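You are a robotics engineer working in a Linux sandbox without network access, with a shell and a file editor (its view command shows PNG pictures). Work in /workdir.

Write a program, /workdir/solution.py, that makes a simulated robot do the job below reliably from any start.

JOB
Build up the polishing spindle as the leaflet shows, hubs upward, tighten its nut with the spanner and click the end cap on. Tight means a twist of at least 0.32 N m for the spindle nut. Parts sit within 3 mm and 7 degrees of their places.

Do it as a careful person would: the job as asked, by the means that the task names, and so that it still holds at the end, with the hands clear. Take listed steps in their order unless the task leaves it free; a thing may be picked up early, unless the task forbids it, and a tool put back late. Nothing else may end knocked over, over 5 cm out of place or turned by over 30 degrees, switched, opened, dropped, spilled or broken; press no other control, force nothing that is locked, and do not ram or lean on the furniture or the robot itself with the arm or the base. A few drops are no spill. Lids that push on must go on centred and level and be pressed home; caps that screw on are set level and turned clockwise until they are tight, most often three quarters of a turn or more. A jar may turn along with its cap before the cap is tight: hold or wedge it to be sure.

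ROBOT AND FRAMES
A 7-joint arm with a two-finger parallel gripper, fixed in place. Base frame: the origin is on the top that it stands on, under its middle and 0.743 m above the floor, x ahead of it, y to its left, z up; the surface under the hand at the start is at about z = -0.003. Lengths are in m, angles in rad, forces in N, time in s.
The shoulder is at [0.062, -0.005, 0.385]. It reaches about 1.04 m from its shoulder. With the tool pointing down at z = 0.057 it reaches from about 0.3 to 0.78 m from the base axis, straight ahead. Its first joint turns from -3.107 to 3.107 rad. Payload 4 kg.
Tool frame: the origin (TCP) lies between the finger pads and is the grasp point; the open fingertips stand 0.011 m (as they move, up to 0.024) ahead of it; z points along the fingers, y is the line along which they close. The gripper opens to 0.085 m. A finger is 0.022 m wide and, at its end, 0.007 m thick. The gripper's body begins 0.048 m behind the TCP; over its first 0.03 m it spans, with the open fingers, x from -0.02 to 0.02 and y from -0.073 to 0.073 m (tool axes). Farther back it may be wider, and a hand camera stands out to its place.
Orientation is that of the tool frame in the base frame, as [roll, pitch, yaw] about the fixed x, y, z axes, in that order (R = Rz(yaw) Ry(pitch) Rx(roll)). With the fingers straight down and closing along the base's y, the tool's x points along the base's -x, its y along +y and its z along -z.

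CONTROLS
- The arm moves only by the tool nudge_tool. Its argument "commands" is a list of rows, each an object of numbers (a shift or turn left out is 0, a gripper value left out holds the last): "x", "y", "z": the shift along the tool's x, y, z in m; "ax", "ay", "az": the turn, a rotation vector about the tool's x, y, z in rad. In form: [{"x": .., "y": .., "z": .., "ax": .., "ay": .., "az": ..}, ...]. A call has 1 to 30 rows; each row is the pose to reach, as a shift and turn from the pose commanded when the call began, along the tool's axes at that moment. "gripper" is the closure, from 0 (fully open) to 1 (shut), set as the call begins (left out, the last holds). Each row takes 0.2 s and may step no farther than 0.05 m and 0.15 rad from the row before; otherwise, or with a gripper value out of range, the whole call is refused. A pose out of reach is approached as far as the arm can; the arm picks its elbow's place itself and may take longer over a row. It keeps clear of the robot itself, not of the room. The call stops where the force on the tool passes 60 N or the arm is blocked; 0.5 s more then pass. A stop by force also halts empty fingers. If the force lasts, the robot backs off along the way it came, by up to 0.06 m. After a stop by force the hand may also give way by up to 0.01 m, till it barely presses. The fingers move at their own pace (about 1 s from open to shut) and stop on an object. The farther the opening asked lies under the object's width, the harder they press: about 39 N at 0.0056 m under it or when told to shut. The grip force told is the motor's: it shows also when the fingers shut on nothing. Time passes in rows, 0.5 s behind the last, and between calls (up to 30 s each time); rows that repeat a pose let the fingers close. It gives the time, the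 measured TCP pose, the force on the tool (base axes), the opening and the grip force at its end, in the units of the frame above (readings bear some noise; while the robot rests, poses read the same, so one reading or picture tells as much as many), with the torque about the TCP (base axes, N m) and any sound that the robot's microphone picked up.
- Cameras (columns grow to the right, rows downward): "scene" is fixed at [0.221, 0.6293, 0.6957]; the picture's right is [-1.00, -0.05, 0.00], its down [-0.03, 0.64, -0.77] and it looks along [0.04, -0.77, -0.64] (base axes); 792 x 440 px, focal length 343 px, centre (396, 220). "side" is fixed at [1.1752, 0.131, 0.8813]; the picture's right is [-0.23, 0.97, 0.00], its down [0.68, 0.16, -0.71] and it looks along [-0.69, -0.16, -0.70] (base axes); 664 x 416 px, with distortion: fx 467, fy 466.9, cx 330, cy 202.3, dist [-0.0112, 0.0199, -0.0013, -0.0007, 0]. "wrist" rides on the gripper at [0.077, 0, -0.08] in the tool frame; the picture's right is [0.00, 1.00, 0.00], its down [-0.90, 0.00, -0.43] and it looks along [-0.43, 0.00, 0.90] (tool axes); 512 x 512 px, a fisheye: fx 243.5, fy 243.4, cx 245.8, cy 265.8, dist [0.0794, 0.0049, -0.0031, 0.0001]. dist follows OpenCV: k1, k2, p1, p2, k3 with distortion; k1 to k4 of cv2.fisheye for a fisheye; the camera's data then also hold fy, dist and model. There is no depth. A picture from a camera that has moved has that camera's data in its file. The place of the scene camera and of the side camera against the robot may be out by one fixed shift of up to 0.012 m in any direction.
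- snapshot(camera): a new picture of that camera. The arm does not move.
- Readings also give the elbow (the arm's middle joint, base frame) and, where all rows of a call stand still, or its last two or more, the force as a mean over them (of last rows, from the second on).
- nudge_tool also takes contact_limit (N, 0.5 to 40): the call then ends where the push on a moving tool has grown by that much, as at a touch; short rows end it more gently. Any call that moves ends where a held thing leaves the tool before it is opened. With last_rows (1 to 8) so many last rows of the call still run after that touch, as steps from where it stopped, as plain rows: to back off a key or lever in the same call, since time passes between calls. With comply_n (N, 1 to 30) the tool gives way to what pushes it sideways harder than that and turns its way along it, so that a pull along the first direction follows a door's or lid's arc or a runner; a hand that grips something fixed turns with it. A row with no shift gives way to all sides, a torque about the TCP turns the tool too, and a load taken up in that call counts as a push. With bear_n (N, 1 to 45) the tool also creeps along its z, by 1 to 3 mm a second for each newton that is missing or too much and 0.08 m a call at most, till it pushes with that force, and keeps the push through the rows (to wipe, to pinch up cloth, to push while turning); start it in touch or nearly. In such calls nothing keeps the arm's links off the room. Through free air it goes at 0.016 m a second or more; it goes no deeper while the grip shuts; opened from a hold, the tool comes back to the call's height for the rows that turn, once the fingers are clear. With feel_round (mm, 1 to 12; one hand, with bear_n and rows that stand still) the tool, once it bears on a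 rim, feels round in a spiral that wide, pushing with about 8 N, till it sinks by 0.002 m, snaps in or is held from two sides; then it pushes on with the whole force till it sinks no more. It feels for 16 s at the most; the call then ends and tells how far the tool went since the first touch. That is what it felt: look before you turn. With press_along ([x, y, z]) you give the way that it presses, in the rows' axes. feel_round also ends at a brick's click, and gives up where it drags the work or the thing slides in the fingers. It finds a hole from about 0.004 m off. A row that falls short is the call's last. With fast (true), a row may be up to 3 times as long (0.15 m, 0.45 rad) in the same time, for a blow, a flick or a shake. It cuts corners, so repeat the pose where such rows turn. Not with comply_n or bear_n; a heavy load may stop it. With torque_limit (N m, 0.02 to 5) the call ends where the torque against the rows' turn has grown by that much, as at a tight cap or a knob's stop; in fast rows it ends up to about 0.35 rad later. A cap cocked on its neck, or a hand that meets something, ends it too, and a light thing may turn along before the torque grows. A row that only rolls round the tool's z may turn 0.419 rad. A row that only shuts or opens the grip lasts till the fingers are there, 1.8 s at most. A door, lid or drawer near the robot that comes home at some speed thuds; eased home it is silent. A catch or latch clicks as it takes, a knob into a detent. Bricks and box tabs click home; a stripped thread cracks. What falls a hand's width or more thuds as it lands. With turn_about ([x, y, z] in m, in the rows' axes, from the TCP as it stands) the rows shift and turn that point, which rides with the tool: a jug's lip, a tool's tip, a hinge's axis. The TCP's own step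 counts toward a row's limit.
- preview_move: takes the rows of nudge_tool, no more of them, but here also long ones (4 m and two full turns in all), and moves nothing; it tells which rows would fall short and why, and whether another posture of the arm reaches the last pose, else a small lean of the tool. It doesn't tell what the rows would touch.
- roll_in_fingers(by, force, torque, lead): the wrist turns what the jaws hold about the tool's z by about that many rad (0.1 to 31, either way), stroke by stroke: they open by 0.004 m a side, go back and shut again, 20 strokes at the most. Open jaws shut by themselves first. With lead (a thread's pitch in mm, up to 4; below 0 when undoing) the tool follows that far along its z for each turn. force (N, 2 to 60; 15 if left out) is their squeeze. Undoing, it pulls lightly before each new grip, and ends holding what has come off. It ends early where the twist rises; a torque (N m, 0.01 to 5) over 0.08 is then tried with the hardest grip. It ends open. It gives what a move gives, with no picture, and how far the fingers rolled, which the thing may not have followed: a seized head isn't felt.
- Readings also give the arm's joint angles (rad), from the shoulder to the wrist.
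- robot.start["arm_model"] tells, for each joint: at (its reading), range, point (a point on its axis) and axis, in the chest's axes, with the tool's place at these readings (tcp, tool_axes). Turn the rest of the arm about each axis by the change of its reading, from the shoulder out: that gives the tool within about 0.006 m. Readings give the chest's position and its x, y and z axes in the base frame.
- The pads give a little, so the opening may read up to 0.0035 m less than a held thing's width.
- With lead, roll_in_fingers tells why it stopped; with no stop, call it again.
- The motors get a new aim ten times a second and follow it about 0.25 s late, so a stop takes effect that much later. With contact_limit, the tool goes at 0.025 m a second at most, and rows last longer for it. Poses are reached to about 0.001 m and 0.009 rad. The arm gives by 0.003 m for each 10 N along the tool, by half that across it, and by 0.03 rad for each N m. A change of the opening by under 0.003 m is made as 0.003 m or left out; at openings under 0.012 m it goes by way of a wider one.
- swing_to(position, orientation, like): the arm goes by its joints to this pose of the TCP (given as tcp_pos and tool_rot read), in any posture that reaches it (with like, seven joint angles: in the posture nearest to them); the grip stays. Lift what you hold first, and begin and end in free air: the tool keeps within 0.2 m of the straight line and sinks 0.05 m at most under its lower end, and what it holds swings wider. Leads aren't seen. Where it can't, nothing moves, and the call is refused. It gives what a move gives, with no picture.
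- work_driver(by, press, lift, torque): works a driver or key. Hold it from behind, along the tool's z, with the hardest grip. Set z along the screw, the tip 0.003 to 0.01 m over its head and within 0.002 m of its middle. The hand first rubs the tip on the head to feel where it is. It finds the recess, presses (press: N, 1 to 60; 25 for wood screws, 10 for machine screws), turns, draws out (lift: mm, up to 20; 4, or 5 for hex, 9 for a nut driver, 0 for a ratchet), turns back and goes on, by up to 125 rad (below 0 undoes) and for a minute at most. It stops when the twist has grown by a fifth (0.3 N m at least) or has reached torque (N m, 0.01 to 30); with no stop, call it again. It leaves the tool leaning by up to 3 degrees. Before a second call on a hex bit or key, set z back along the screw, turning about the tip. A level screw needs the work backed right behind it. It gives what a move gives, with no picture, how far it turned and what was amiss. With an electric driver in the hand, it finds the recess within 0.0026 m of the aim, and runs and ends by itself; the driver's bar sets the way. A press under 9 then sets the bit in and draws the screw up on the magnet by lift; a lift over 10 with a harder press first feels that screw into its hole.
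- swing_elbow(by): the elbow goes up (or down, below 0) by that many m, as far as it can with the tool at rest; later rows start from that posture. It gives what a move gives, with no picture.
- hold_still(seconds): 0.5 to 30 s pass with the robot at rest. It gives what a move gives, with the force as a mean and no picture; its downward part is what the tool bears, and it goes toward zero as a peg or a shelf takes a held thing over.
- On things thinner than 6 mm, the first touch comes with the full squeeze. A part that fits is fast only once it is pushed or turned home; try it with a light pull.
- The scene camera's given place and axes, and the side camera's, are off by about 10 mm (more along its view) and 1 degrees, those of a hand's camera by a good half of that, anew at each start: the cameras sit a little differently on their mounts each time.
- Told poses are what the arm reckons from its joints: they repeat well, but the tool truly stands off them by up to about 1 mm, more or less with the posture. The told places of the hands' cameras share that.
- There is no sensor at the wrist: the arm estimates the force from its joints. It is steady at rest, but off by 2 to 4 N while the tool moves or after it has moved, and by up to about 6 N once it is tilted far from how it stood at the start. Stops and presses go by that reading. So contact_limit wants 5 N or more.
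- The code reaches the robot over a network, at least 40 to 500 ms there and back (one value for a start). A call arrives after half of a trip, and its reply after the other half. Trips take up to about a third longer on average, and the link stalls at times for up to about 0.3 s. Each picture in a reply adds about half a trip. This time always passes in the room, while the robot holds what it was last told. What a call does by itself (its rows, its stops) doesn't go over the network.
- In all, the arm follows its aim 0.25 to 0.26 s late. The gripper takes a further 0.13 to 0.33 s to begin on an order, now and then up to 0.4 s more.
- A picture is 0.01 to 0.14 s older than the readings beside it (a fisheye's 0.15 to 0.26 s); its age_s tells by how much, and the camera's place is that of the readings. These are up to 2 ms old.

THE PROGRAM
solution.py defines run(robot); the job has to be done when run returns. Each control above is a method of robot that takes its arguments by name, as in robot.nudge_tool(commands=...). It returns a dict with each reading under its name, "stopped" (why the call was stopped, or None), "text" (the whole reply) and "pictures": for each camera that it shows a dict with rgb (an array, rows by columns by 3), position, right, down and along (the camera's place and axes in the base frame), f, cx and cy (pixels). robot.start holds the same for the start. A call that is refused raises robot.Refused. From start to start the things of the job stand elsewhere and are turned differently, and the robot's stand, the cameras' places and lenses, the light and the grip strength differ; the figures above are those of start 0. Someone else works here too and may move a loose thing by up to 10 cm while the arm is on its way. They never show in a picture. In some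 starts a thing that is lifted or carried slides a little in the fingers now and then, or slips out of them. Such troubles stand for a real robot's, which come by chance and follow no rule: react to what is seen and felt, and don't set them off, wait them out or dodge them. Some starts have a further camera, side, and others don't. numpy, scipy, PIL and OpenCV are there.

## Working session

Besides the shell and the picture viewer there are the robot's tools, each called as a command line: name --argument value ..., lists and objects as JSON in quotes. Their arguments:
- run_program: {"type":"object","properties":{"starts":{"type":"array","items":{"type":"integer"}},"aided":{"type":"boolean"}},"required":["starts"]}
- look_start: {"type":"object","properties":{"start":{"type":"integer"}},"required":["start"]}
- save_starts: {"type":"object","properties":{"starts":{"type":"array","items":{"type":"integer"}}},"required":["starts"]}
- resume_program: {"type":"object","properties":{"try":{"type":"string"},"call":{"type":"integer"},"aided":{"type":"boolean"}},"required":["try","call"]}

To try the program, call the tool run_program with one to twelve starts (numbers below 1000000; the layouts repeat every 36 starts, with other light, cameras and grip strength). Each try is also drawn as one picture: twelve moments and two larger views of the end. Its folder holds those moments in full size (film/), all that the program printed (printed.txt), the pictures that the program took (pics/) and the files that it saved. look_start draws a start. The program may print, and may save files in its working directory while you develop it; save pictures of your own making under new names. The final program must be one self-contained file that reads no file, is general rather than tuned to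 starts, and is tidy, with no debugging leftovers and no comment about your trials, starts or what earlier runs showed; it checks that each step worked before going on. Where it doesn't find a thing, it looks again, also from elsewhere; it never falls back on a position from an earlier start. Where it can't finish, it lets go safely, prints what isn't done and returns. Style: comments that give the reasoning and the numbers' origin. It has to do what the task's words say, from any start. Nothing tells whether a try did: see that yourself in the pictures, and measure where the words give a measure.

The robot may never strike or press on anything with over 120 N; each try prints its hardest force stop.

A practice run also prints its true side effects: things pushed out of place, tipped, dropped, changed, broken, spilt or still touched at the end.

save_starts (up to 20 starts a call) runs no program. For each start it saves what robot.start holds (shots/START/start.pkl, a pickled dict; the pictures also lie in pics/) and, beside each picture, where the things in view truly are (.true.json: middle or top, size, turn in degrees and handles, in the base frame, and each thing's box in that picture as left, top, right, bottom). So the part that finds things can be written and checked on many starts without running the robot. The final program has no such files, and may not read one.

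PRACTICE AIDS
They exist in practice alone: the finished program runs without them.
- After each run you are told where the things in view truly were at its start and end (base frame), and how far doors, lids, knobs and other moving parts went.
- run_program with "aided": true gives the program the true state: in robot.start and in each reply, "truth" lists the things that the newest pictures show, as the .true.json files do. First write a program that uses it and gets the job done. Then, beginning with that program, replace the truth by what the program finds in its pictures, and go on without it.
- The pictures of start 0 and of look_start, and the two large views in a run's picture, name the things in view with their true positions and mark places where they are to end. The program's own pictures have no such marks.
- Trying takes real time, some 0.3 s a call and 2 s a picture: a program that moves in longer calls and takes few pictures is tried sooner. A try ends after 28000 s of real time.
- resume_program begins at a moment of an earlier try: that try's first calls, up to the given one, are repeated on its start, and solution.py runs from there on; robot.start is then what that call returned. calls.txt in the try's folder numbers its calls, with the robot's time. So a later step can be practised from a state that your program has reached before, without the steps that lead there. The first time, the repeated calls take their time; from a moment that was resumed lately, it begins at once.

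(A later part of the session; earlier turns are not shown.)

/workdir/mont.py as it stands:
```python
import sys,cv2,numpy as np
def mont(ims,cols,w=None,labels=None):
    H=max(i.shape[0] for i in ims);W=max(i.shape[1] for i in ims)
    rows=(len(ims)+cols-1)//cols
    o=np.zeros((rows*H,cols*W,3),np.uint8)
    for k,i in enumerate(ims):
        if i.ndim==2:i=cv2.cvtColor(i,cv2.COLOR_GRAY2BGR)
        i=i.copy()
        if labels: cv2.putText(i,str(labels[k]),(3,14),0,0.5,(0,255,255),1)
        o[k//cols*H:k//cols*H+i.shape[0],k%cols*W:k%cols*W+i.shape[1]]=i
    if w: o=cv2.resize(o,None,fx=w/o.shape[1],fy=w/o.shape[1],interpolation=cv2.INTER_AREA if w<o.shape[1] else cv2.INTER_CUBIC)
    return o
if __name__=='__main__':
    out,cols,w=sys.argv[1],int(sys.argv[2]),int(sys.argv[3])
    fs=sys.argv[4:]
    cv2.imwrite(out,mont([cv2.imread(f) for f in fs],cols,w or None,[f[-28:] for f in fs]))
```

run_program --starts '[239,240,241,242,243,244,245,246,247,248,249,250]'

```text
start 239: the program ran to its end; ended at 1089 s after 513 calls; force stops 0; side effects: none; picture: runs/052_start239/film.png
truly, at the start (base frame, m): shaft collar middle [0.879, -0.188, 0.001], turned 173.0 degrees; flange middle [0.395, -0.017, 0.0], turned -39.0 degrees; felt wheel middle [0.755, -0.304, 0.009], turned 112.0 degrees; flange middle [0.463, 0.17, 0.0], turned -142.0 degrees; spacer middle [0.66, -0.091, 0.004], turned -83.0 degrees; flange middle [0.662, -0.389, 0.0], turned 129.0 degrees; brush wheel middle [0.532, -0.262, 0.009], turned 78.0 degrees; flange middle [0.595, 0.018, 0.0], turned 70.0 degrees; spacer middle [0.278, 0.014, 0.004], turned 61.0 degrees; flange middle [0.677, -0.186, 0.0], turned -139.0 degrees; mop wheel middle [0.306, -0.129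, 0.009], turned 18.0 degrees; flange middle [0.319, 0.15, 0.0], turned 107.0 degrees; thrust washer middle [0.451, 0.034, -0.001], turned 146.0 degrees; spindle nut middle [0.458, -0.185, 0.0], turned 116.0 degrees; end cap middle [0.342, 0.228, 0.005], turned -35.0 degrees
truly, at the end (base frame, m): shaft collar middle [0.498, -0.079, 0.031], turned -125.0 degrees; flange middle [0.498, -0.079, 0.169], turned -32.0 degrees; felt wheel middle [0.498, -0.079, 0.06], turned 82.0 degrees; flange middle [0.498, -0.079, 0.142], turned -134.0 degrees; spacer middle [0.498, -0.079, 0.092], turned -104.0 degrees; flange middle [0.498, -0.079, 0.042], turned 94.0 degrees; brush wheel middle [0.498, -0.079, 0.124], turned 70.0 degrees; flange middle [0.498, -0.079, 0.079], turned 36.0 degrees; spacer middle [0.498, -0.079, 0.156], turned 71.0 degrees; flange middle [0.498, -0.079, 0.105], turned -129.0 degrees; mop wheel middle [0.498, -0.079, 0.188], turned 68.0 degrees; flange middle [0.498, -0.079, 0.206], turned 123.0 degrees; thrust washer middle [0.498, -0.08, 0.215], turned 136.0 degrees; spindle nut middle [0.498, -0.079, 0.224], turned 169.0 degrees; end cap middle [0.498, -0.079, 0.243], turned -126.0 degrees
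Trying to measure the bench: the fingers did not meet the bench where it was seen.
Trying to put on the flange (step 5): the flange does not stand where it was seen.
Trying to put on the flange (step 13): it slipped out of the fingers.
The spindle is built up.

start 240: the program ran to its end; ended at 1240 s after 528 calls; force stops 0; side effects: none; picture: runs/052_start240/film.png
truly, at the start (base frame, m): shaft collar middle [0.733, -0.37, 0.005], turned -151.0 degrees; flange middle [0.846, -0.187, 0.004], turned 26.0 degrees; felt wheel middle [0.725, -0.241, 0.013], turned 138.0 degrees; flange middle [0.441, 0.197, 0.004], turned 177.0 degrees; spacer middle [0.363, -0.087, 0.008], turned 173.0 degrees; flange middle [0.598, -0.124, 0.004], turned -86.0 degrees; brush wheel middle [0.572, -0.282, 0.013], turned -164.0 degrees; flange middle [0.673, 0.02, 0.004], turned 173.0 degrees; spacer middle [0.338, -0.015, 0.008], turned 155.0 degrees; flange middle [0.596, 0.076, 0.004], turned -65.0 degrees; mop wheel middle [0.44, -0.151, 0.013], turned 123.0 degrees; flange middle [0.266, 0.173, 0.004], turned -52.0 degrees; thrust washer middle [0.483, 0.107, 0.003], turned 169.0 degrees; spindle nut middle [0.551, 0.027, 0.004], turned 66.0 degrees; end cap middle [0.257, 0.067, 0.009], turned -12.0 degrees
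truly, at the end (base frame, m): shaft collar middle [0.456, -0.014, 0.035], turned -63.0 degrees; flange middle [0.456, -0.014, 0.046], turned 154.0 degrees; felt wheel middle [0.456, -0.014, 0.064], turned -171.0 degrees; flange middle [0.456, -0.014, 0.173], turned 147.0 degrees; spacer middle [0.456, -0.014, 0.096], turned -49.0 degrees; flange middle [0.456, -0.014, 0.11], turned -37.0 degrees; brush wheel middle [0.456, -0.014, 0.128], turned -175.0 degrees; flange middle [0.456, -0.014, 0.083], turned -170.0 degrees; spacer middle [0.456, -0.014, 0.16], turned -179.0 degrees; flange middle [0.456, -0.014, 0.147], turned -94.0 degrees; mop wheel middle [0.456, -0.014, 0.192], turned -178.0 degrees; flange middle [0.456, -0.014, 0.21], turned -53.0 degrees; thrust washer middle [0.456, -0.014, 0.219], turned 136.0 degrees; spindle nut middle [0.456, -0.014, 0.228], turned 40.0 degrees; end cap middle [0.456, -0.014, 0.247], turned -123.0 degrees; leaflet middle [0.407, -0.433, 0.132], turned 143.0 degrees
The spindle is built up.

start 241: the program ran to its end; ended at 1037 s after 501 calls; force stops 0; side effects: none; picture: runs/052_start241/film.png
truly, at the start (base frame, m): shaft collar middle [0.65, -0.154, 0.0], turned 37.0 degrees; flange middle [0.584, -0.301, -0.002], turned 174.0 degrees; felt wheel middle [0.773, -0.357, 0.008], turned -35.0 degrees; flange middle [0.418, 0.072, -0.002], turned 134.0 degrees; spacer middle [0.48, 0.117, 0.003], turned 62.0 degrees; flange middle [0.693, -0.058, -0.002], turned 57.0 degrees; brush wheel middle [0.465, -0.155, 0.008], turned 1.0 degrees; flange middle [0.637, 0.059, -0.002], turned 168.0 degrees; spacer middle [0.579, -0.006, 0.003], turned -51.0 degrees; flange middle [0.8,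 -0.157, -0.002], turned -158.0 degrees; mop wheel middle [0.287, -0.004, 0.008], turned -8.0 degrees; flange middle [0.373, 0.376, -0.002], turned 135.0 degrees; thrust washer middle [0.395, 0.262, -0.002], turned 89.0 degrees; spindle nut middle [0.474, 0.172, -0.001], turned -140.0 degrees; end cap middle [0.411, 0.192, 0.003], turned -38.0 degrees
truly, at the end (base frame, m): shaft collar middle [0.471, -0.017, 0.03], turned 16.0 degrees; flange middle [0.471, -0.016, 0.104], turned 175.0 degrees; felt wheel middle [0.471, -0.016, 0.059], turned -77.0 degrees; flange middle [0.471, -0.016, 0.205], turned 111.0 degrees; spacer middle [0.471, -0.016, 0.155], turned 38.0 degrees; flange middle [0.471, -0.017, 0.077], turned 26.0 degrees; brush wheel middle [0.471, -0.016, 0.123], turned -2.0 degrees; flange middle [0.472, -0.016, 0.141], turned 172.0 degrees; spacer middle [0.471, -0.016, 0.091], turned -50.0 degrees; flange middle [0.471, -0.016, 0.04], turned 171.0 degrees; mop wheel middle [0.471, -0.016, 0.186], turned -16.0 degrees; flange middle [0.471, -0.016, 0.168], turned 105.0 degrees; thrust washer middle [0.471, -0.017, 0.213], turned 64.0 degrees; spindle nut middle [0.471, -0.016, 0.223], turned -140.0 degrees; end cap middle [0.471, -0.016, 0.242], turned -38.0 degrees
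Trying to put on the felt wheel (step 4): it slipped out of the fingers.
The spindle is built up.

start 242: the program ran to its end; ended at 1163 s after 533 calls; force stops 1, the hardest at 60 N; side effects: none; picture: runs/052_start242/film.png
truly, at the start (base frame, m): shaft collar middle [0.735, 0.412, 0.005], turned -91.0 degrees; flange middle [0.255, 0.452, 0.003], turned 164.0 degrees; felt wheel middle [0.676, 0.271, 0.013], turned 118.0 degrees; flange middle [0.364, 0.481, 0.003], turned 36.0 degrees; spacer middle [0.57, 0.459, 0.008], turned -29.0 degrees; flange middle [0.48, 0.46, 0.003], turned -25.0 degrees; brush wheel middle [0.433, 0.238, 0.013], turned -106.0 degrees; flange middle [0.196, 0.538, 0.003], turned 160.0 degrees; spacer middle [0.232, 0.324, 0.008], turned -115.0 degrees; flange middle [0.659, 0.444, 0.003], turned 66.0 degrees; mop wheel middle [0.195, 0.159, 0.013], turned -110.0 degrees; flange middle [0.552, 0.304, 0.003], turned 83.0 degrees; thrust washer middle [0.105, 0.477, 0.003], turned -157.0 degrees; spindle nut middle [0.175, 0.363, 0.004], turned -23.0 degrees; end cap middle [0.313, 0.307, 0.008], turned 29.0 degrees
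truly, at the end (base frame, m): shaft collar middle [0.408, 0.345, 0.035], turned -40.0 degrees; flange middle [0.409, 0.345, 0.21], turned 148.0 degrees; felt wheel middle [0.408, 0.345, 0.064], turned 99.0 degrees; flange middle [0.408, 0.345, 0.146], turned 16.0 degrees; spacer middle [0.408, 0.345, 0.096], turned -50.0 degrees; flange middle [0.408, 0.345, 0.082], turned -55.0 degrees; brush wheel middle [0.408, 0.346, 0.128], turned -115.0 degrees; flange middle [0.408, 0.345, 0.173], turned 130.0 degrees; spacer middle [0.408, 0.345, 0.16], turned -103.0 degrees; flange middle [0.409, 0.345, 0.045], turned 104.0 degrees; mop wheel middle [0.409, 0.345, 0.191], turned -58.0 degrees; flange middle [0.408, 0.345, 0.109], turned 108.0 degrees; thrust washer middle [0.408, 0.345, 0.218], turned 172.0 degrees; spindle nut middle [0.408, 0.345, 0.228], turned -90.0 degrees; end cap middle [0.408, 0.345, 0.247], turned -21.0 degrees; leaflet middle [0.57, 0.003, 0.131], turned 176.0 degrees
Trying to put on the flange (step 7): it slipped out of the fingers.
Trying to put on the mop wheel (step 12): it slipped out of the fingers.
The spindle is built up.

start 243: the program ran to its end; ended at 1003 s after 473 calls; force stops 0; side effects: none; picture: runs/052_start243/film.png
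truly, at the start (base frame, m): shaft collar middle [0.857, -0.327, 0.0], turned 126.0 degrees; flange middle [0.748, -0.163, -0.002], turned 0.0 degrees; felt wheel middle [0.719, -0.495, 0.008], turned -46.0 degrees; flange middle [0.357, 0.013, -0.002], turned 91.0 degrees; spacer middle [0.495, -0.285, 0.003], turned 121.0 degrees; flange middle [0.817, -0.244, -0.002], turned 167.0 degrees; brush wheel middle [0.609, -0.339, 0.008], turned 105.0 degrees; flange middle [0.443, -0.025, -0.002], turned 111.0 degrees; spacer middle [0.584, -0.097, 0.003], turned -117.0 degrees; flange middle [0.706, -0.27, -0.002], turned 36.0 degrees; mop wheel middle [0.354, -0.214, 0.008], turned 175.0 degrees; flange middle [0.544, -0.001, -0.002], turned -104.0 degrees; thrust washer middle [0.39, 0.084, -0.002], turned 25.0 degrees; spindle nut middle [0.662, -0.098, -0.001], turned 0.0 degrees; end cap middle [0.371, 0.231, 0.003], turned 56.0 degrees
truly, at the end (base frame, m): shaft collar middle [0.535, -0.186, 0.03], turned 133.0 degrees; flange middle [0.535, -0.185, 0.077], turned -2.0 degrees; felt wheel middle [0.534, -0.185, 0.059], turned -6.0 degrees; flange middle [0.535, -0.185, 0.205], turned 31.0 degrees; spacer middle [0.535, -0.185, 0.155], turned 150.0 degrees; flange middle [0.534, -0.185, 0.04], turned -175.0 degrees; brush wheel middle [0.534, -0.185, 0.123], turned 105.0 degrees; flange middle [0.535, -0.185, 0.168], turned 67.0 degrees; spacer middle [0.534, -0.185, 0.091], turned -117.0 degrees; flange middle [0.535, -0.185, 0.104], turned 10.0 degrees; mop wheel middle [0.535, -0.185, 0.186], turned 175.0 degrees; flange middle [0.534, -0.185, 0.141], turned -123.0 degrees; thrust washer middle [0.535, -0.185, 0.213], turned -39.0 degrees; spindle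 nut middle [0.534, -0.185, 0.223], turned -40.0 degrees; end cap middle [0.534, -0.185, 0.242], turned 56.0 degrees
The spindle is built up.

start 244: the program ran to its end; ended at 1207 s after 539 calls; force stops 0; side effects: none; picture: runs/052_start244/film.png
truly, at the start (base frame, m): shaft collar middle [0.656, -0.158, -0.001], turned 93.0 degrees; flange middle [0.547, 0.013, -0.003], turned -21.0 degrees; felt wheel middle [0.653, -0.417, 0.007], turned -103.0 degrees; flange middle [0.592, -0.095, -0.003], turned 17.0 degrees; spacer middle [0.836, -0.271, 0.002], turned 125.0 degrees; flange middle [0.688, -0.243, -0.003], turned -58.0 degrees; brush wheel middle [0.535, -0.265, 0.007], turned -154.0 degrees; flange middle [0.453, 0.152, -0.003], turned 39.0 degrees; spacer middle [0.367, -0.1, 0.002], turned 172.0 degrees; flange middle [0.422, 0.022, -0.003], turned 32.0 degrees; mop wheel middle [0.287, -0.019, 0.007], turned -131.0 degrees; flange middle [0.326, -0.193, -0.003], turned 116.0 degrees; thrust washer middle [0.482, 0.072, -0.003], turned 45.0 degrees; spindle nut middle [0.401, 0.084, -0.002], turned 150.0 degrees; end cap middle [0.419, -0.215, 0.002], turned -130.0 degrees
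truly, at the end (base frame, m): shaft collar middle [0.468, -0.091, 0.029], turned -39.0 degrees; flange middle [0.468, -0.091, 0.103], turned -27.0 degrees; felt wheel middle [0.469, -0.091, 0.058], turned 9.0 degrees; flange middle [0.469, -0.091, 0.076], turned 7.0 degrees; spacer middle [0.468, -0.091, 0.09], turned 74.0 degrees; flange middle [0.469, -0.091, 0.039], turned -79.0 degrees; brush wheel middle [0.468, -0.091, 0.122], turned -155.0 degrees; flange middle [0.469, -0.091, 0.14], turned 19.0 degrees; spacer middle [0.469, -0.091, 0.154], turned 171.0 degrees; flange middle [0.468, -0.091, 0.167], turned -28.0 degrees; mop wheel middle [0.468, -0.091, 0.186], turned -151.0 degrees; flange middle [0.468, -0.091, 0.204], turned 127.0 degrees; thrust washer middle [0.469, -0.091, 0.213], turned 5.0 degrees; spindle nut middle [0.468, -0.091, 0.222], turned 130.0 degrees; end cap middle [0.468, -0.091, 0.241], turned -140.0 degrees; leaflet middle [0.308, -0.461, 0.126], turned 138.0 degrees
Trying to put on the felt wheel (step 4): it slipped out of the fingers.
Trying to put on the mop wheel (step 12): it slipped out of the fingers.
The spindle is built up.

start 245: the program ran to its end; ended at 455 s after 267 calls; force stops 0; side effects: none; picture: runs/052_start245/film.png
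truly, at the start (base frame, m): shaft collar middle [0.929, -0.041, 0.001], turned 15.0 degrees; flange middle [0.447, 0.01, 0.0], turned -88.0 degrees; felt wheel middle [0.864, -0.289, 0.009], turned -77.0 degrees; flange middle [0.435, -0.152, 0.0], turned -61.0 degrees; spacer middle [0.547, -0.287, 0.004], turned -111.0 degrees; flange middle [0.748, -0.104, 0.0], turned 101.0 degrees; brush wheel middle [0.709, -0.216, 0.009], turned -170.0 degrees; flange middle [0.313, -0.18, 0.0], turned -60.0 degrees; spacer middle [0.596, -0.028, 0.004], turned 81.0 degrees; flange middle [0.669, -0.09, 0.0], turned -82.0 degrees; mop wheel middle [0.357, -0.302, 0.009], turned 174.0 degrees; flange middle [0.354, -0.074, 0.0], turned -113.0 degrees; thrust washer middle [0.226, -0.25, -0.001], turned 123.0 degrees; spindle nut middle [0.472, -0.315, 0.0], turned 16.0 degrees; end cap middle [0.525, -0.04, 0.005], turned -2.0 degrees
truly, at the end (base frame, m): shaft collar middle [0.54, -0.149, 0.031], turned -39.0 degrees; flange middle [0.447, 0.01, 0.0], turned -88.0 degrees; felt wheel middle [0.629, -0.159, 0.009], turned -96.0 degrees; flange middle [0.435, -0.152, 0.0], turned -61.0 degrees; spacer middle [0.547, -0.287, 0.004], turned -111.0 degrees; flange middle [0.54, -0.149, 0.042], turned 76.0 degrees; brush wheel middle [0.74, -0.237, 0.009], turned -173.0 degrees; flange middle [0.313, -0.18, 0.0], turned -60.0 degrees; spacer middle [0.596, -0.028, 0.004], turned 81.0 degrees; flange middle [0.669, -0.09, 0.0], turned -82.0 degrees; mop wheel middle [0.357, -0.302, 0.009], turned 174.0 degrees; flange middle [0.354, -0.074, 0.0], turned -113.0 degrees; thrust washer middle [0.226, -0.25, -0.001], turned 123.0 degrees; spindle nut middle [0.472, -0.315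, 0.0], turned 16.0 degrees; end cap middle [0.525, -0.04, 0.005], turned -2.0 degrees
Trying to put on the felt wheel (step 4): it slipped out of the fingers.
Trying to put on the felt wheel (step 4): the fingers did not get hold of the felt wheel.
Trying to put on the felt wheel (step 4): the fingers did not get hold of the felt wheel.
Trying to put on the felt wheel (step 4): the fingers did not get hold of the felt wheel.
Trying to put on the felt wheel (step 4): the fingers did not get hold of the felt wheel.
Trying to put on the felt wheel (step 4): the fingers did not get hold of the felt wheel.
Trying to put on the felt wheel (step 4): the fingers did not get hold of the felt wheel.
Trying to put on the felt wheel (step 4): the fingers did not get hold of the felt wheel.
Not done: put on the felt wheel (step 4); put on the flange (step 5); put on the spacer (step 6); put on the flange (step 7); put on the brush wheel (step 8); put on the flange (step 9); put on the spacer (step 10); put on the flange (step 11); put on the mop wheel (step 12); put on the flange (step 13); put on the thrust washer (step 14); run the nut down; tighten the nut; put the spanner back; put the spanner's rest back; set the cap on the tip; click the cap home.

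start 246: the program ran to its end; ended at 4037 s after 2109 calls; force stops 0; side effects: none; picture: runs/052_start246/film.png
truly, at the start (base frame, m): shaft collar middle [0.563, 0.158, -0.001], turned 114.0 degrees; flange middle [0.549, 0.437, -0.003], turned 27.0 degrees; felt wheel middle [0.832, 0.205, 0.007], turned -107.0 degrees; flange middle [0.47, 0.42, -0.003], turned -98.0 degrees; spacer middle [0.866, 0.346, 0.002], turned 143.0 degrees; flange middle [0.732, 0.359, -0.003], turned -43.0 degrees; brush wheel middle [0.706, 0.217, 0.007], turned 175.0 degrees; flange middle [0.315, 0.318, -0.003], turned 93.0 degrees; spacer middle [0.156, 0.467, 0.002], turned 55.0 degrees; flange middle [0.597, 0.32, -0.003], turned -82.0 degrees; mop wheel middle [0.346, 0.187, 0.007], turned -110.0 degrees; flange middle [0.456, 0.142, -0.003], turned -179.0 degrees; thrust washer middle [0.31, 0.436, -0.003], turned 26.0 degrees; spindle nut middle [0.224, 0.188, -0.002], turned 114.0 degrees; end cap middle [0.436, 0.338, 0.002], turned 83.0 degrees
truly, at the end (base frame, m): shaft collar middle [0.62, 0.219, 0.011], turned 12.0 degrees; flange middle [0.549, 0.437, -0.003], turned 27.0 degrees; felt wheel middle [0.832, 0.205, 0.007], turned -107.0 degrees; flange middle [0.47, 0.42, -0.003], turned -98.0 degrees; spacer middle [0.866, 0.346, 0.002], turned 143.0 degrees; flange middle [0.732, 0.359, -0.003], turned -43.0 degrees; brush wheel middle [0.706, 0.217, 0.007], turned 175.0 degrees; flange middle [0.315, 0.318, -0.003], turned 93.0 degrees; spacer middle [0.156, 0.467, 0.002], turned 55.0 degrees; flange middle [0.597, 0.32, -0.003], turned -82.0 degrees; mop wheel middle [0.346, 0.187, 0.007], turned -110.0 degrees; flange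 middle [0.456, 0.142, -0.003], turned -179.0 degrees; thrust washer middle [0.31, 0.436, -0.003], turned 26.0 degrees; spindle nut middle [0.224, 0.188, -0.002], turned 114.0 degrees; end cap middle [0.436, 0.338, 0.002], turned 83.0 degrees; leaflet middle [0.746, -0.063, 0.125], turned -176.0 degrees
Trying to put on the shaft collar (step 2): it slipped out of the fingers.
Trying to put on the shaft collar (step 2): no shaft collar is seen standing on the bench.
Trying to put on the shaft collar (step 2): no shaft collar is seen standing on the bench.
Trying to put on the shaft collar (step 2): no shaft collar is seen standing on the bench.
Trying to put on the shaft collar (step 2): no shaft collar is seen standing on the bench.
Trying to put on the shaft collar (step 2): no shaft collar is seen standing on the bench.
Trying to put on the shaft collar (step 2): no shaft collar is seen standing on the bench.
Trying to put on the shaft collar (step 2): no shaft collar is seen standing on the bench.
Not done: put on the shaft collar (step 2); put on the flange (step 3); put on the felt wheel (step 4); put on the flange (step 5); put on the spacer (step 6); put on the flange (step 7); put on the brush wheel (step 8); put on the flange (step 9); put on the spacer (step 10); put on the flange (step 11); put on the mop wheel (step 12); put on the flange (step 13); put on the thrust washer (step 14); run the nut down; tighten the nut; put the spanner back; put the spanner's rest back; set the cap on the tip; click the cap home.

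start 247: the program ran to its end; ended at 1088 s after 500 calls; force stops 0; side effects: none; picture: runs/052_start247/film.png
truly, at the start (base frame, m): shaft collar middle [0.879, 0.226, -0.002], turned 171.0 degrees; flange middle [0.639, 0.239, -0.004], turned -119.0 degrees; felt wheel middle [0.753, 0.393, 0.006], turned -121.0 degrees; flange middle [0.193, 0.455, -0.004], turned -64.0 degrees; spacer middle [0.809, 0.085, 0.001], turned 72.0 degrees; flange middle [0.632, 0.416, -0.004], turned -74.0 degrees; brush wheel middle [0.731, 0.146, 0.006], turned -96.0 degrees; flange middle [0.546, 0.413, -0.004], turned 101.0 degrees; spacer middle [0.431, 0.17, 0.001], turned 95.0 degrees; flange middle [0.624, 0.335, -0.004], turned -16.0 degrees; mop wheel middle [0.359, 0.322, 0.006], turned -31.0 degrees; flange middle [0.387, 0.444, -0.004], turned -125.0 degrees; thrust washer middle [0.218, 0.189, -0.004], turned 46.0 degrees; spindle nut middle [0.323, 0.447, -0.004], turned 174.0 degrees; end cap middle [0.4, 0.05, 0.001], turned -120.0 degrees
truly, at the end (base frame, m): shaft collar middle [0.498, 0.274, 0.028], turned 129.0 degrees; flange middle [0.498, 0.274, 0.139], turned -101.0 degrees; felt wheel middle [0.499, 0.274, 0.057], turned -154.0 degrees; flange middle [0.498, 0.274, 0.203], turned -103.0 degrees; spacer middle [0.498, 0.274, 0.152], turned 69.0 degrees; flange middle [0.498, 0.274, 0.038], turned -106.0 degrees; brush wheel middle [0.498, 0.274, 0.12], turned -116.0 degrees; flange middle [0.499, 0.274, 0.102], turned 86.0 degrees; spacer middle [0.498, 0.274, 0.088], turned 106.0 degrees; flange middle [0.498, 0.274, 0.075], turned -26.0 degrees; mop wheel middle [0.498, 0.274, 0.184], turned -30.0 degrees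; flange middle [0.498, 0.274, 0.166], turned -115.0 degrees; thrust washer middle [0.498, 0.274, 0.211], turned 75.0 degrees; spindle nut middle [0.498, 0.274, 0.22], turned 1.0 degrees; end cap middle [0.498, 0.274, 0.24], turned -40.0 degrees
Trying to put on the flange (step 13): it slipped out of the fingers.
The spindle is built up.

start 248: the program ran to its end; ended at 1029 s after 506 calls; force stops 0; side effects: none; picture: runs/052_start248/film.png
truly, at the start (base frame, m): shaft collar middle [0.749, 0.4, 0.003], turned 19.0 degrees; flange middle [0.535, 0.437, 0.002], turned 102.0 degrees; felt wheel middle [0.844, 0.089, 0.011], turned 153.0 degrees; flange middle [0.37, 0.286, 0.002], turned 49.0 degrees; spacer middle [0.417, 0.176, 0.006], turned -157.0 degrees; flange middle [0.875, 0.23, 0.002], turned -179.0 degrees; brush wheel middle [0.693, 0.185, 0.011], turned -129.0 degrees; flange middle [0.404, 0.448, 0.002], turned -24.0 degrees; spacer middle [0.303, 0.313, 0.006], turned 0.0 degrees; flange middle [0.645, 0.341, 0.002], turned 150.0 degrees; mop wheel middle [0.281, 0.167, 0.011], turned -77.0 degrees; flange middle [0.311, 0.395, 0.002], turned 86.0 degrees; thrust washer middle [0.242, 0.343, 0.001], turned -85.0 degrees; spindle nut middle [0.21, 0.468, 0.002], turned -46.0 degrees; end cap middle [0.38, 0.358, 0.007], turned 84.0 degrees
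truly, at the end (base frame, m): shaft collar middle [0.484, 0.275, 0.033], turned 85.0 degrees; flange middle [0.485, 0.275, 0.107], turned 112.0 degrees; felt wheel middle [0.485, 0.274, 0.062], turned 133.0 degrees; flange middle [0.484, 0.274, 0.208], turned 39.0 degrees; spacer middle [0.484, 0.274, 0.094], turned -166.0 degrees; flange middle [0.484, 0.274, 0.044], turned -118.0 degrees; brush wheel middle [0.484, 0.274, 0.126], turned -90.0 degrees; flange middle [0.484, 0.275, 0.144], turned -48.0 degrees; spacer middle [0.485, 0.274, 0.158], turned -40.0 degrees; flange middle [0.485, 0.274, 0.081], turned 129.0 degrees; mop wheel middle [0.484, 0.275, 0.19], turned -127.0 degrees; flange middle [0.484, 0.275, 0.171], turned 36.0 degrees; thrust washer middle [0.484, 0.274, 0.217], turned -85.0 degrees; spindle nut middle [0.484, 0.274, 0.226], turned -49.0 degrees; end cap middle [0.484, 0.274, 0.245], turned 65.0 degrees; leaflet middle [0.672, -0.115, 0.13], turned 178.0 degrees
Trying to put on the shaft collar (step 2): the fingers did not get hold of the shaft collar.
The spindle is built up.

start 249: the program ran to its end; ended at 1107 s after 500 calls; force stops 0; side effects: none; picture: runs/052_start249/film.png
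truly, at the start (base frame, m): shaft collar middle [0.456, 0.432, -0.003], turned 73.0 degrees; flange middle [0.355, 0.391, -0.004], turned -143.0 degrees; felt wheel middle [0.771, 0.356, 0.005], turned -60.0 degrees; flange middle [0.236, 0.266, -0.004], turned -61.0 degrees; spacer middle [0.58, 0.345, 0.0], turned -26.0 degrees; flange middle [0.904, 0.447, -0.004], turned -72.0 degrees; brush wheel middle [0.646, 0.214, 0.005], turned -88.0 degrees; flange middle [0.231, 0.491, -0.004], turned -27.0 degrees; spacer middle [0.393, 0.26, 0.0], turned -179.0 degrees; flange middle [0.579, 0.463, -0.004], turned -106.0 degrees; mop wheel middle [0.384, 0.133, 0.005], turned 108.0 degrees; flange middle [0.496, 0.505, -0.004], turned 159.0 degrees; thrust washer middle [0.375, 0.527, -0.005], turned -69.0 degrees; spindle nut middle [0.265, 0.113, -0.004], turned -65.0 degrees; end cap middle [0.483, 0.205, 0.001], turned -161.0 degrees
truly, at the end (base frame, m): shaft collar middle [0.482, 0.316, 0.027], turned 43.0 degrees; flange middle [0.482, 0.316, 0.165], turned -132.0 degrees; felt wheel middle [0.482, 0.316, 0.056], turned -80.0 degrees; flange middle [0.481, 0.315, 0.202], turned -41.0 degrees; spacer middle [0.481, 0.315, 0.088], turned -13.0 degrees; flange middle [0.481, 0.315, 0.038], turned -128.0 degrees; brush wheel middle [0.481, 0.316, 0.12], turned -85.0 degrees; flange middle [0.482, 0.316, 0.138], turned -48.0 degrees; spacer middle [0.482, 0.315, 0.152], turned -169.0 degrees; flange middle [0.482, 0.316, 0.075], turned -136.0 degrees; mop wheel middle [0.481, 0.316, 0.184], turned 148.0 degrees; flange middle [0.481, 0.315, 0.101], turned 168.0 degrees; thrust washer middle [0.481, 0.315, 0.211], turned -92.0 degrees; spindle nut middle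 [0.481, 0.316, 0.22], turned 50.0 degrees; end cap middle [0.481, 0.316, 0.239], turned 179.0 degrees
The spindle is built up.

start 250: the program ran to its end; ended at 1100 s after 492 calls; force stops 0; side effects: none; picture: runs/052_start250/film.png
truly, at the start (base frame, m): shaft collar middle [0.597, 0.554, 0.003], turned -26.0 degrees; flange middle [0.412, 0.5, 0.001], turned 116.0 degrees; felt wheel middle [0.593, 0.42, 0.011], turned -161.0 degrees; flange middle [0.32, 0.481, 0.001], turned 133.0 degrees; spacer middle [0.495, 0.478, 0.006], turned 171.0 degrees; flange middle [0.614, 0.267, 0.001], turned -151.0 degrees; brush wheel middle [0.445, 0.373, 0.011], turned 114.0 degrees; flange middle [-0.011, 0.47, 0.001], turned 178.0 degrees; spacer middle [0.24, 0.562, 0.006], turned 138.0 degrees; flange middle [0.437, 0.226, 0.001], turned -126.0 degrees; mop wheel middle [0.133, 0.384, 0.011], turned 56.0 degrees; flange middle [0.281, 0.221, 0.001], turned 89.0 degrees; thrust washer middle [0.214, 0.502, 0.001], turned 130.0 degrees; spindle nut middle [0.177, 0.248, 0.001], turned 127.0 degrees; end cap middle [0.027, 0.285, 0.006], turned -122.0 degrees; leaflet middle [0.556, 0.011, 0.129], turned -166.0 degrees
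truly, at the end (base frame, m): shaft collar middle [0.3, 0.363, 0.033], turned -76.0 degrees; flange middle [0.299, 0.362, 0.08], turned 95.0 degrees; felt wheel middle [0.3, 0.362, 0.062], turned 179.0 degrees; flange middle [0.3, 0.362, 0.107], turned 103.0 degrees; spacer middle [0.3, 0.363, 0.093], turned 153.0 degrees; flange middle [0.3, 0.362, 0.043], turned -160.0 degrees; brush wheel middle [0.3, 0.363, 0.125], turned 137.0 degrees; flange middle [0.3, 0.362, 0.144], turned 159.0 degrees; spacer middle [0.3, 0.362, 0.157], turned 127.0 degrees; flange middle [0.3, 0.363, 0.171], turned -95.0 degrees; mop wheel middle [0.3, 0.362, 0.189], turned 76.0 degrees; flange middle [0.3, 0.362, 0.208], turned 69.0 degrees; thrust washer middle [0.299, 0.362, 0.216], turned 120.0 degrees; spindle nut middle [0.3, 0.362, 0.225], turned -80.0 degrees; end cap middle [0.3, 0.362, 0.245], turned -92.0 degrees
Trying to put on the shaft collar (step 2): the shaft collar does not stand where it was seen.
The spindle is built up.
```

```bash
cd /workdir && ls runs/052_start245 runs/052_start245/pics | head -70; sed -n 1,5p runs/052_start245/calls.txt; sed -n 95,175p runs/052_start245/calls.txt | cut -c1-170; cat pm.py
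```

```text
runs/052_start245:
calls.txt
film
film.png
pics
printed.txt
solution.py

runs/052_start245/pics:
000_scene.json
000_scene.png
000_side.json
000_side.png
000_wrist.json
000_wrist.png
003_wrist.json
003_wrist.png
008_wrist.json
008_wrist.png
012_wrist.json
012_wrist.png
015_wrist.json
015_wrist.png
022_wrist.json
022_wrist.png
025_wrist.json
025_wrist.png
034_wrist.json
034_wrist.png
040_wrist.json
040_wrist.png
044_wrist.json
044_wrist.png
053_wrist.json
053_wrist.png
072_wrist.json
072_wrist.png
081_wrist.json
081_wrist.png
087_wrist.json
087_wrist.png
100_wrist.json
100_wrist.png
109_wrist.json
109_wrist.png
121_wrist.json
121_wrist.png
133_wrist.json
133_wrist.png
147_wrist.json
147_wrist.png
154_wrist.json
154_wrist.png
163_wrist.json
163_wrist.png
169_wrist.json
169_wrist.png
174_wrist.json
174_wrist.png
184_wrist.json
184_wrist.png
189_wrist.json
189_wrist.png
194_wrist.json
194_wrist.png
203_wrist.json
203_wrist.png
211_wrist.json
211_wrist.png
219_wrist.json
1 2.5 s swing_to
2 3.6 s hold_still
3 3.6 s snapshot
4 7.6 s swing_to
5 9.6 s swing_to
95 209.7 s nudge_tool
96 211.0 s nudge_tool
97 213.6 s swing_to
98 214.6 s swing_to
99 215.4 s nudge_tool
100 216.4 s hold_still
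101 216.5 s snapshot
102 217.5 s nudge_tool
103 226.9 s nudge_tool
104 228.7 s nudge_tool
105 230.1 s nudge_tool
106 231.8 s nudge_tool
107 234.4 s swing_to
108 237.0 s swing_to
109 238.6 s swing_to
110 239.7 s hold_still
111 239.7 s snapshot
112 241.3 s nudge_tool
113 242.2 s nudge_tool
114 244.6 s nudge_tool
115 245.4 s nudge_tool
116 247.1 s nudge_tool
117 249.0 s nudge_tool
118 252.7 s swing_to
119 254.1 s swing_to
120 255.8 s nudge_tool
121 257.9 s swing_to
122 259.1 s swing_to
123 260.1 s hold_still
124 260.2 s snapshot
125 262.5 s nudge_tool
126 264.9 s swing_to
127 267.2 s swing_to
128 268.6 s swing_to
129 269.6 s hold_still
130 269.7 s snapshot
131 272.0 s nudge_tool
132 272.9 s nudge_tool
133 274.2 s nudge_tool
134 275.0 s nudge_tool
135 276.3 s nudge_tool
136 277.5 s nudge_tool
137 278.6 s nudge_tool
138 279.7 s hold_still
139 279.7 s snapshot
140 281.7 s nudge_tool
141 283.9 s swing_to
142 285.9 s swing_to
143 286.9 s hold_still
144 286.9 s snapshot
145 289.4 s nudge_tool
146 291.7 s swing_to
147 293.1 s swing_to
148 294.1 s hold_still
149 294.2 s snapshot
150 295.7 s nudge_tool
151 296.7 s nudge_tool
152 298.0 s nudge_tool
153 298.9 s nudge_tool
154 300.0 s nudge_tool
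155 301.1 s nudge_tool
156 302.3 s nudge_tool
157 303.3 s hold_still
158 303.4 s snapshot
159 305.6 s nudge_tool
160 307.5 s swing_to
161 308.7 s swing_to
162 309.8 s hold_still
163 309.8 s snapshot
164 312.5 s nudge_tool
165 314.8 s swing_to
166 315.9 s hold_still
167 315.9 s snapshot
168 317.5 s nudge_tool
169 318.4 s nudge_tool
170 319.7 s nudge_tool
171 320.4 s nudge_tool
172 321.6 s nudge_tool
173 322.9 s nudge_tool
174 324.2 s nudge_tool
175 325.2 s hold_still
import sys,cv2,glob,pickle
from mont import mont
def paths(r):
    run,s=r.split('_'); d,=glob.glob(f'/workdir/runs/{int(run):03d}_start{s}'); L=pickle.load(open(d+'/log.pkl','rb'))['log']
    F=sorted(glob.glob(d+'/pics/*_wrist.png'),key=lambda f:int(f.split('/')[-1].split('_')[0])); N=[l[0] for l in L if l[1]=='snapshot']
    return dict(zip([0]+N,F[:1]+F[len(F)-len(N):]))
if __name__=='__main__':
  cols,width=int(sys.argv[1]),int(sys.argv[2]); ims=[];labs=[]
  for a in sys.argv[3:]:
    r,ns=a.split(':'); P=paths(r)
    for n in ns.split(','):
        ims.append(cv2.imread(P[int(n)])[:440]); labs.append(f"{r.split('_')[1]}:{n}")
  cv2.imwrite('/workdir/tmp/a.png',mont(ims,cols,width,labs))
```

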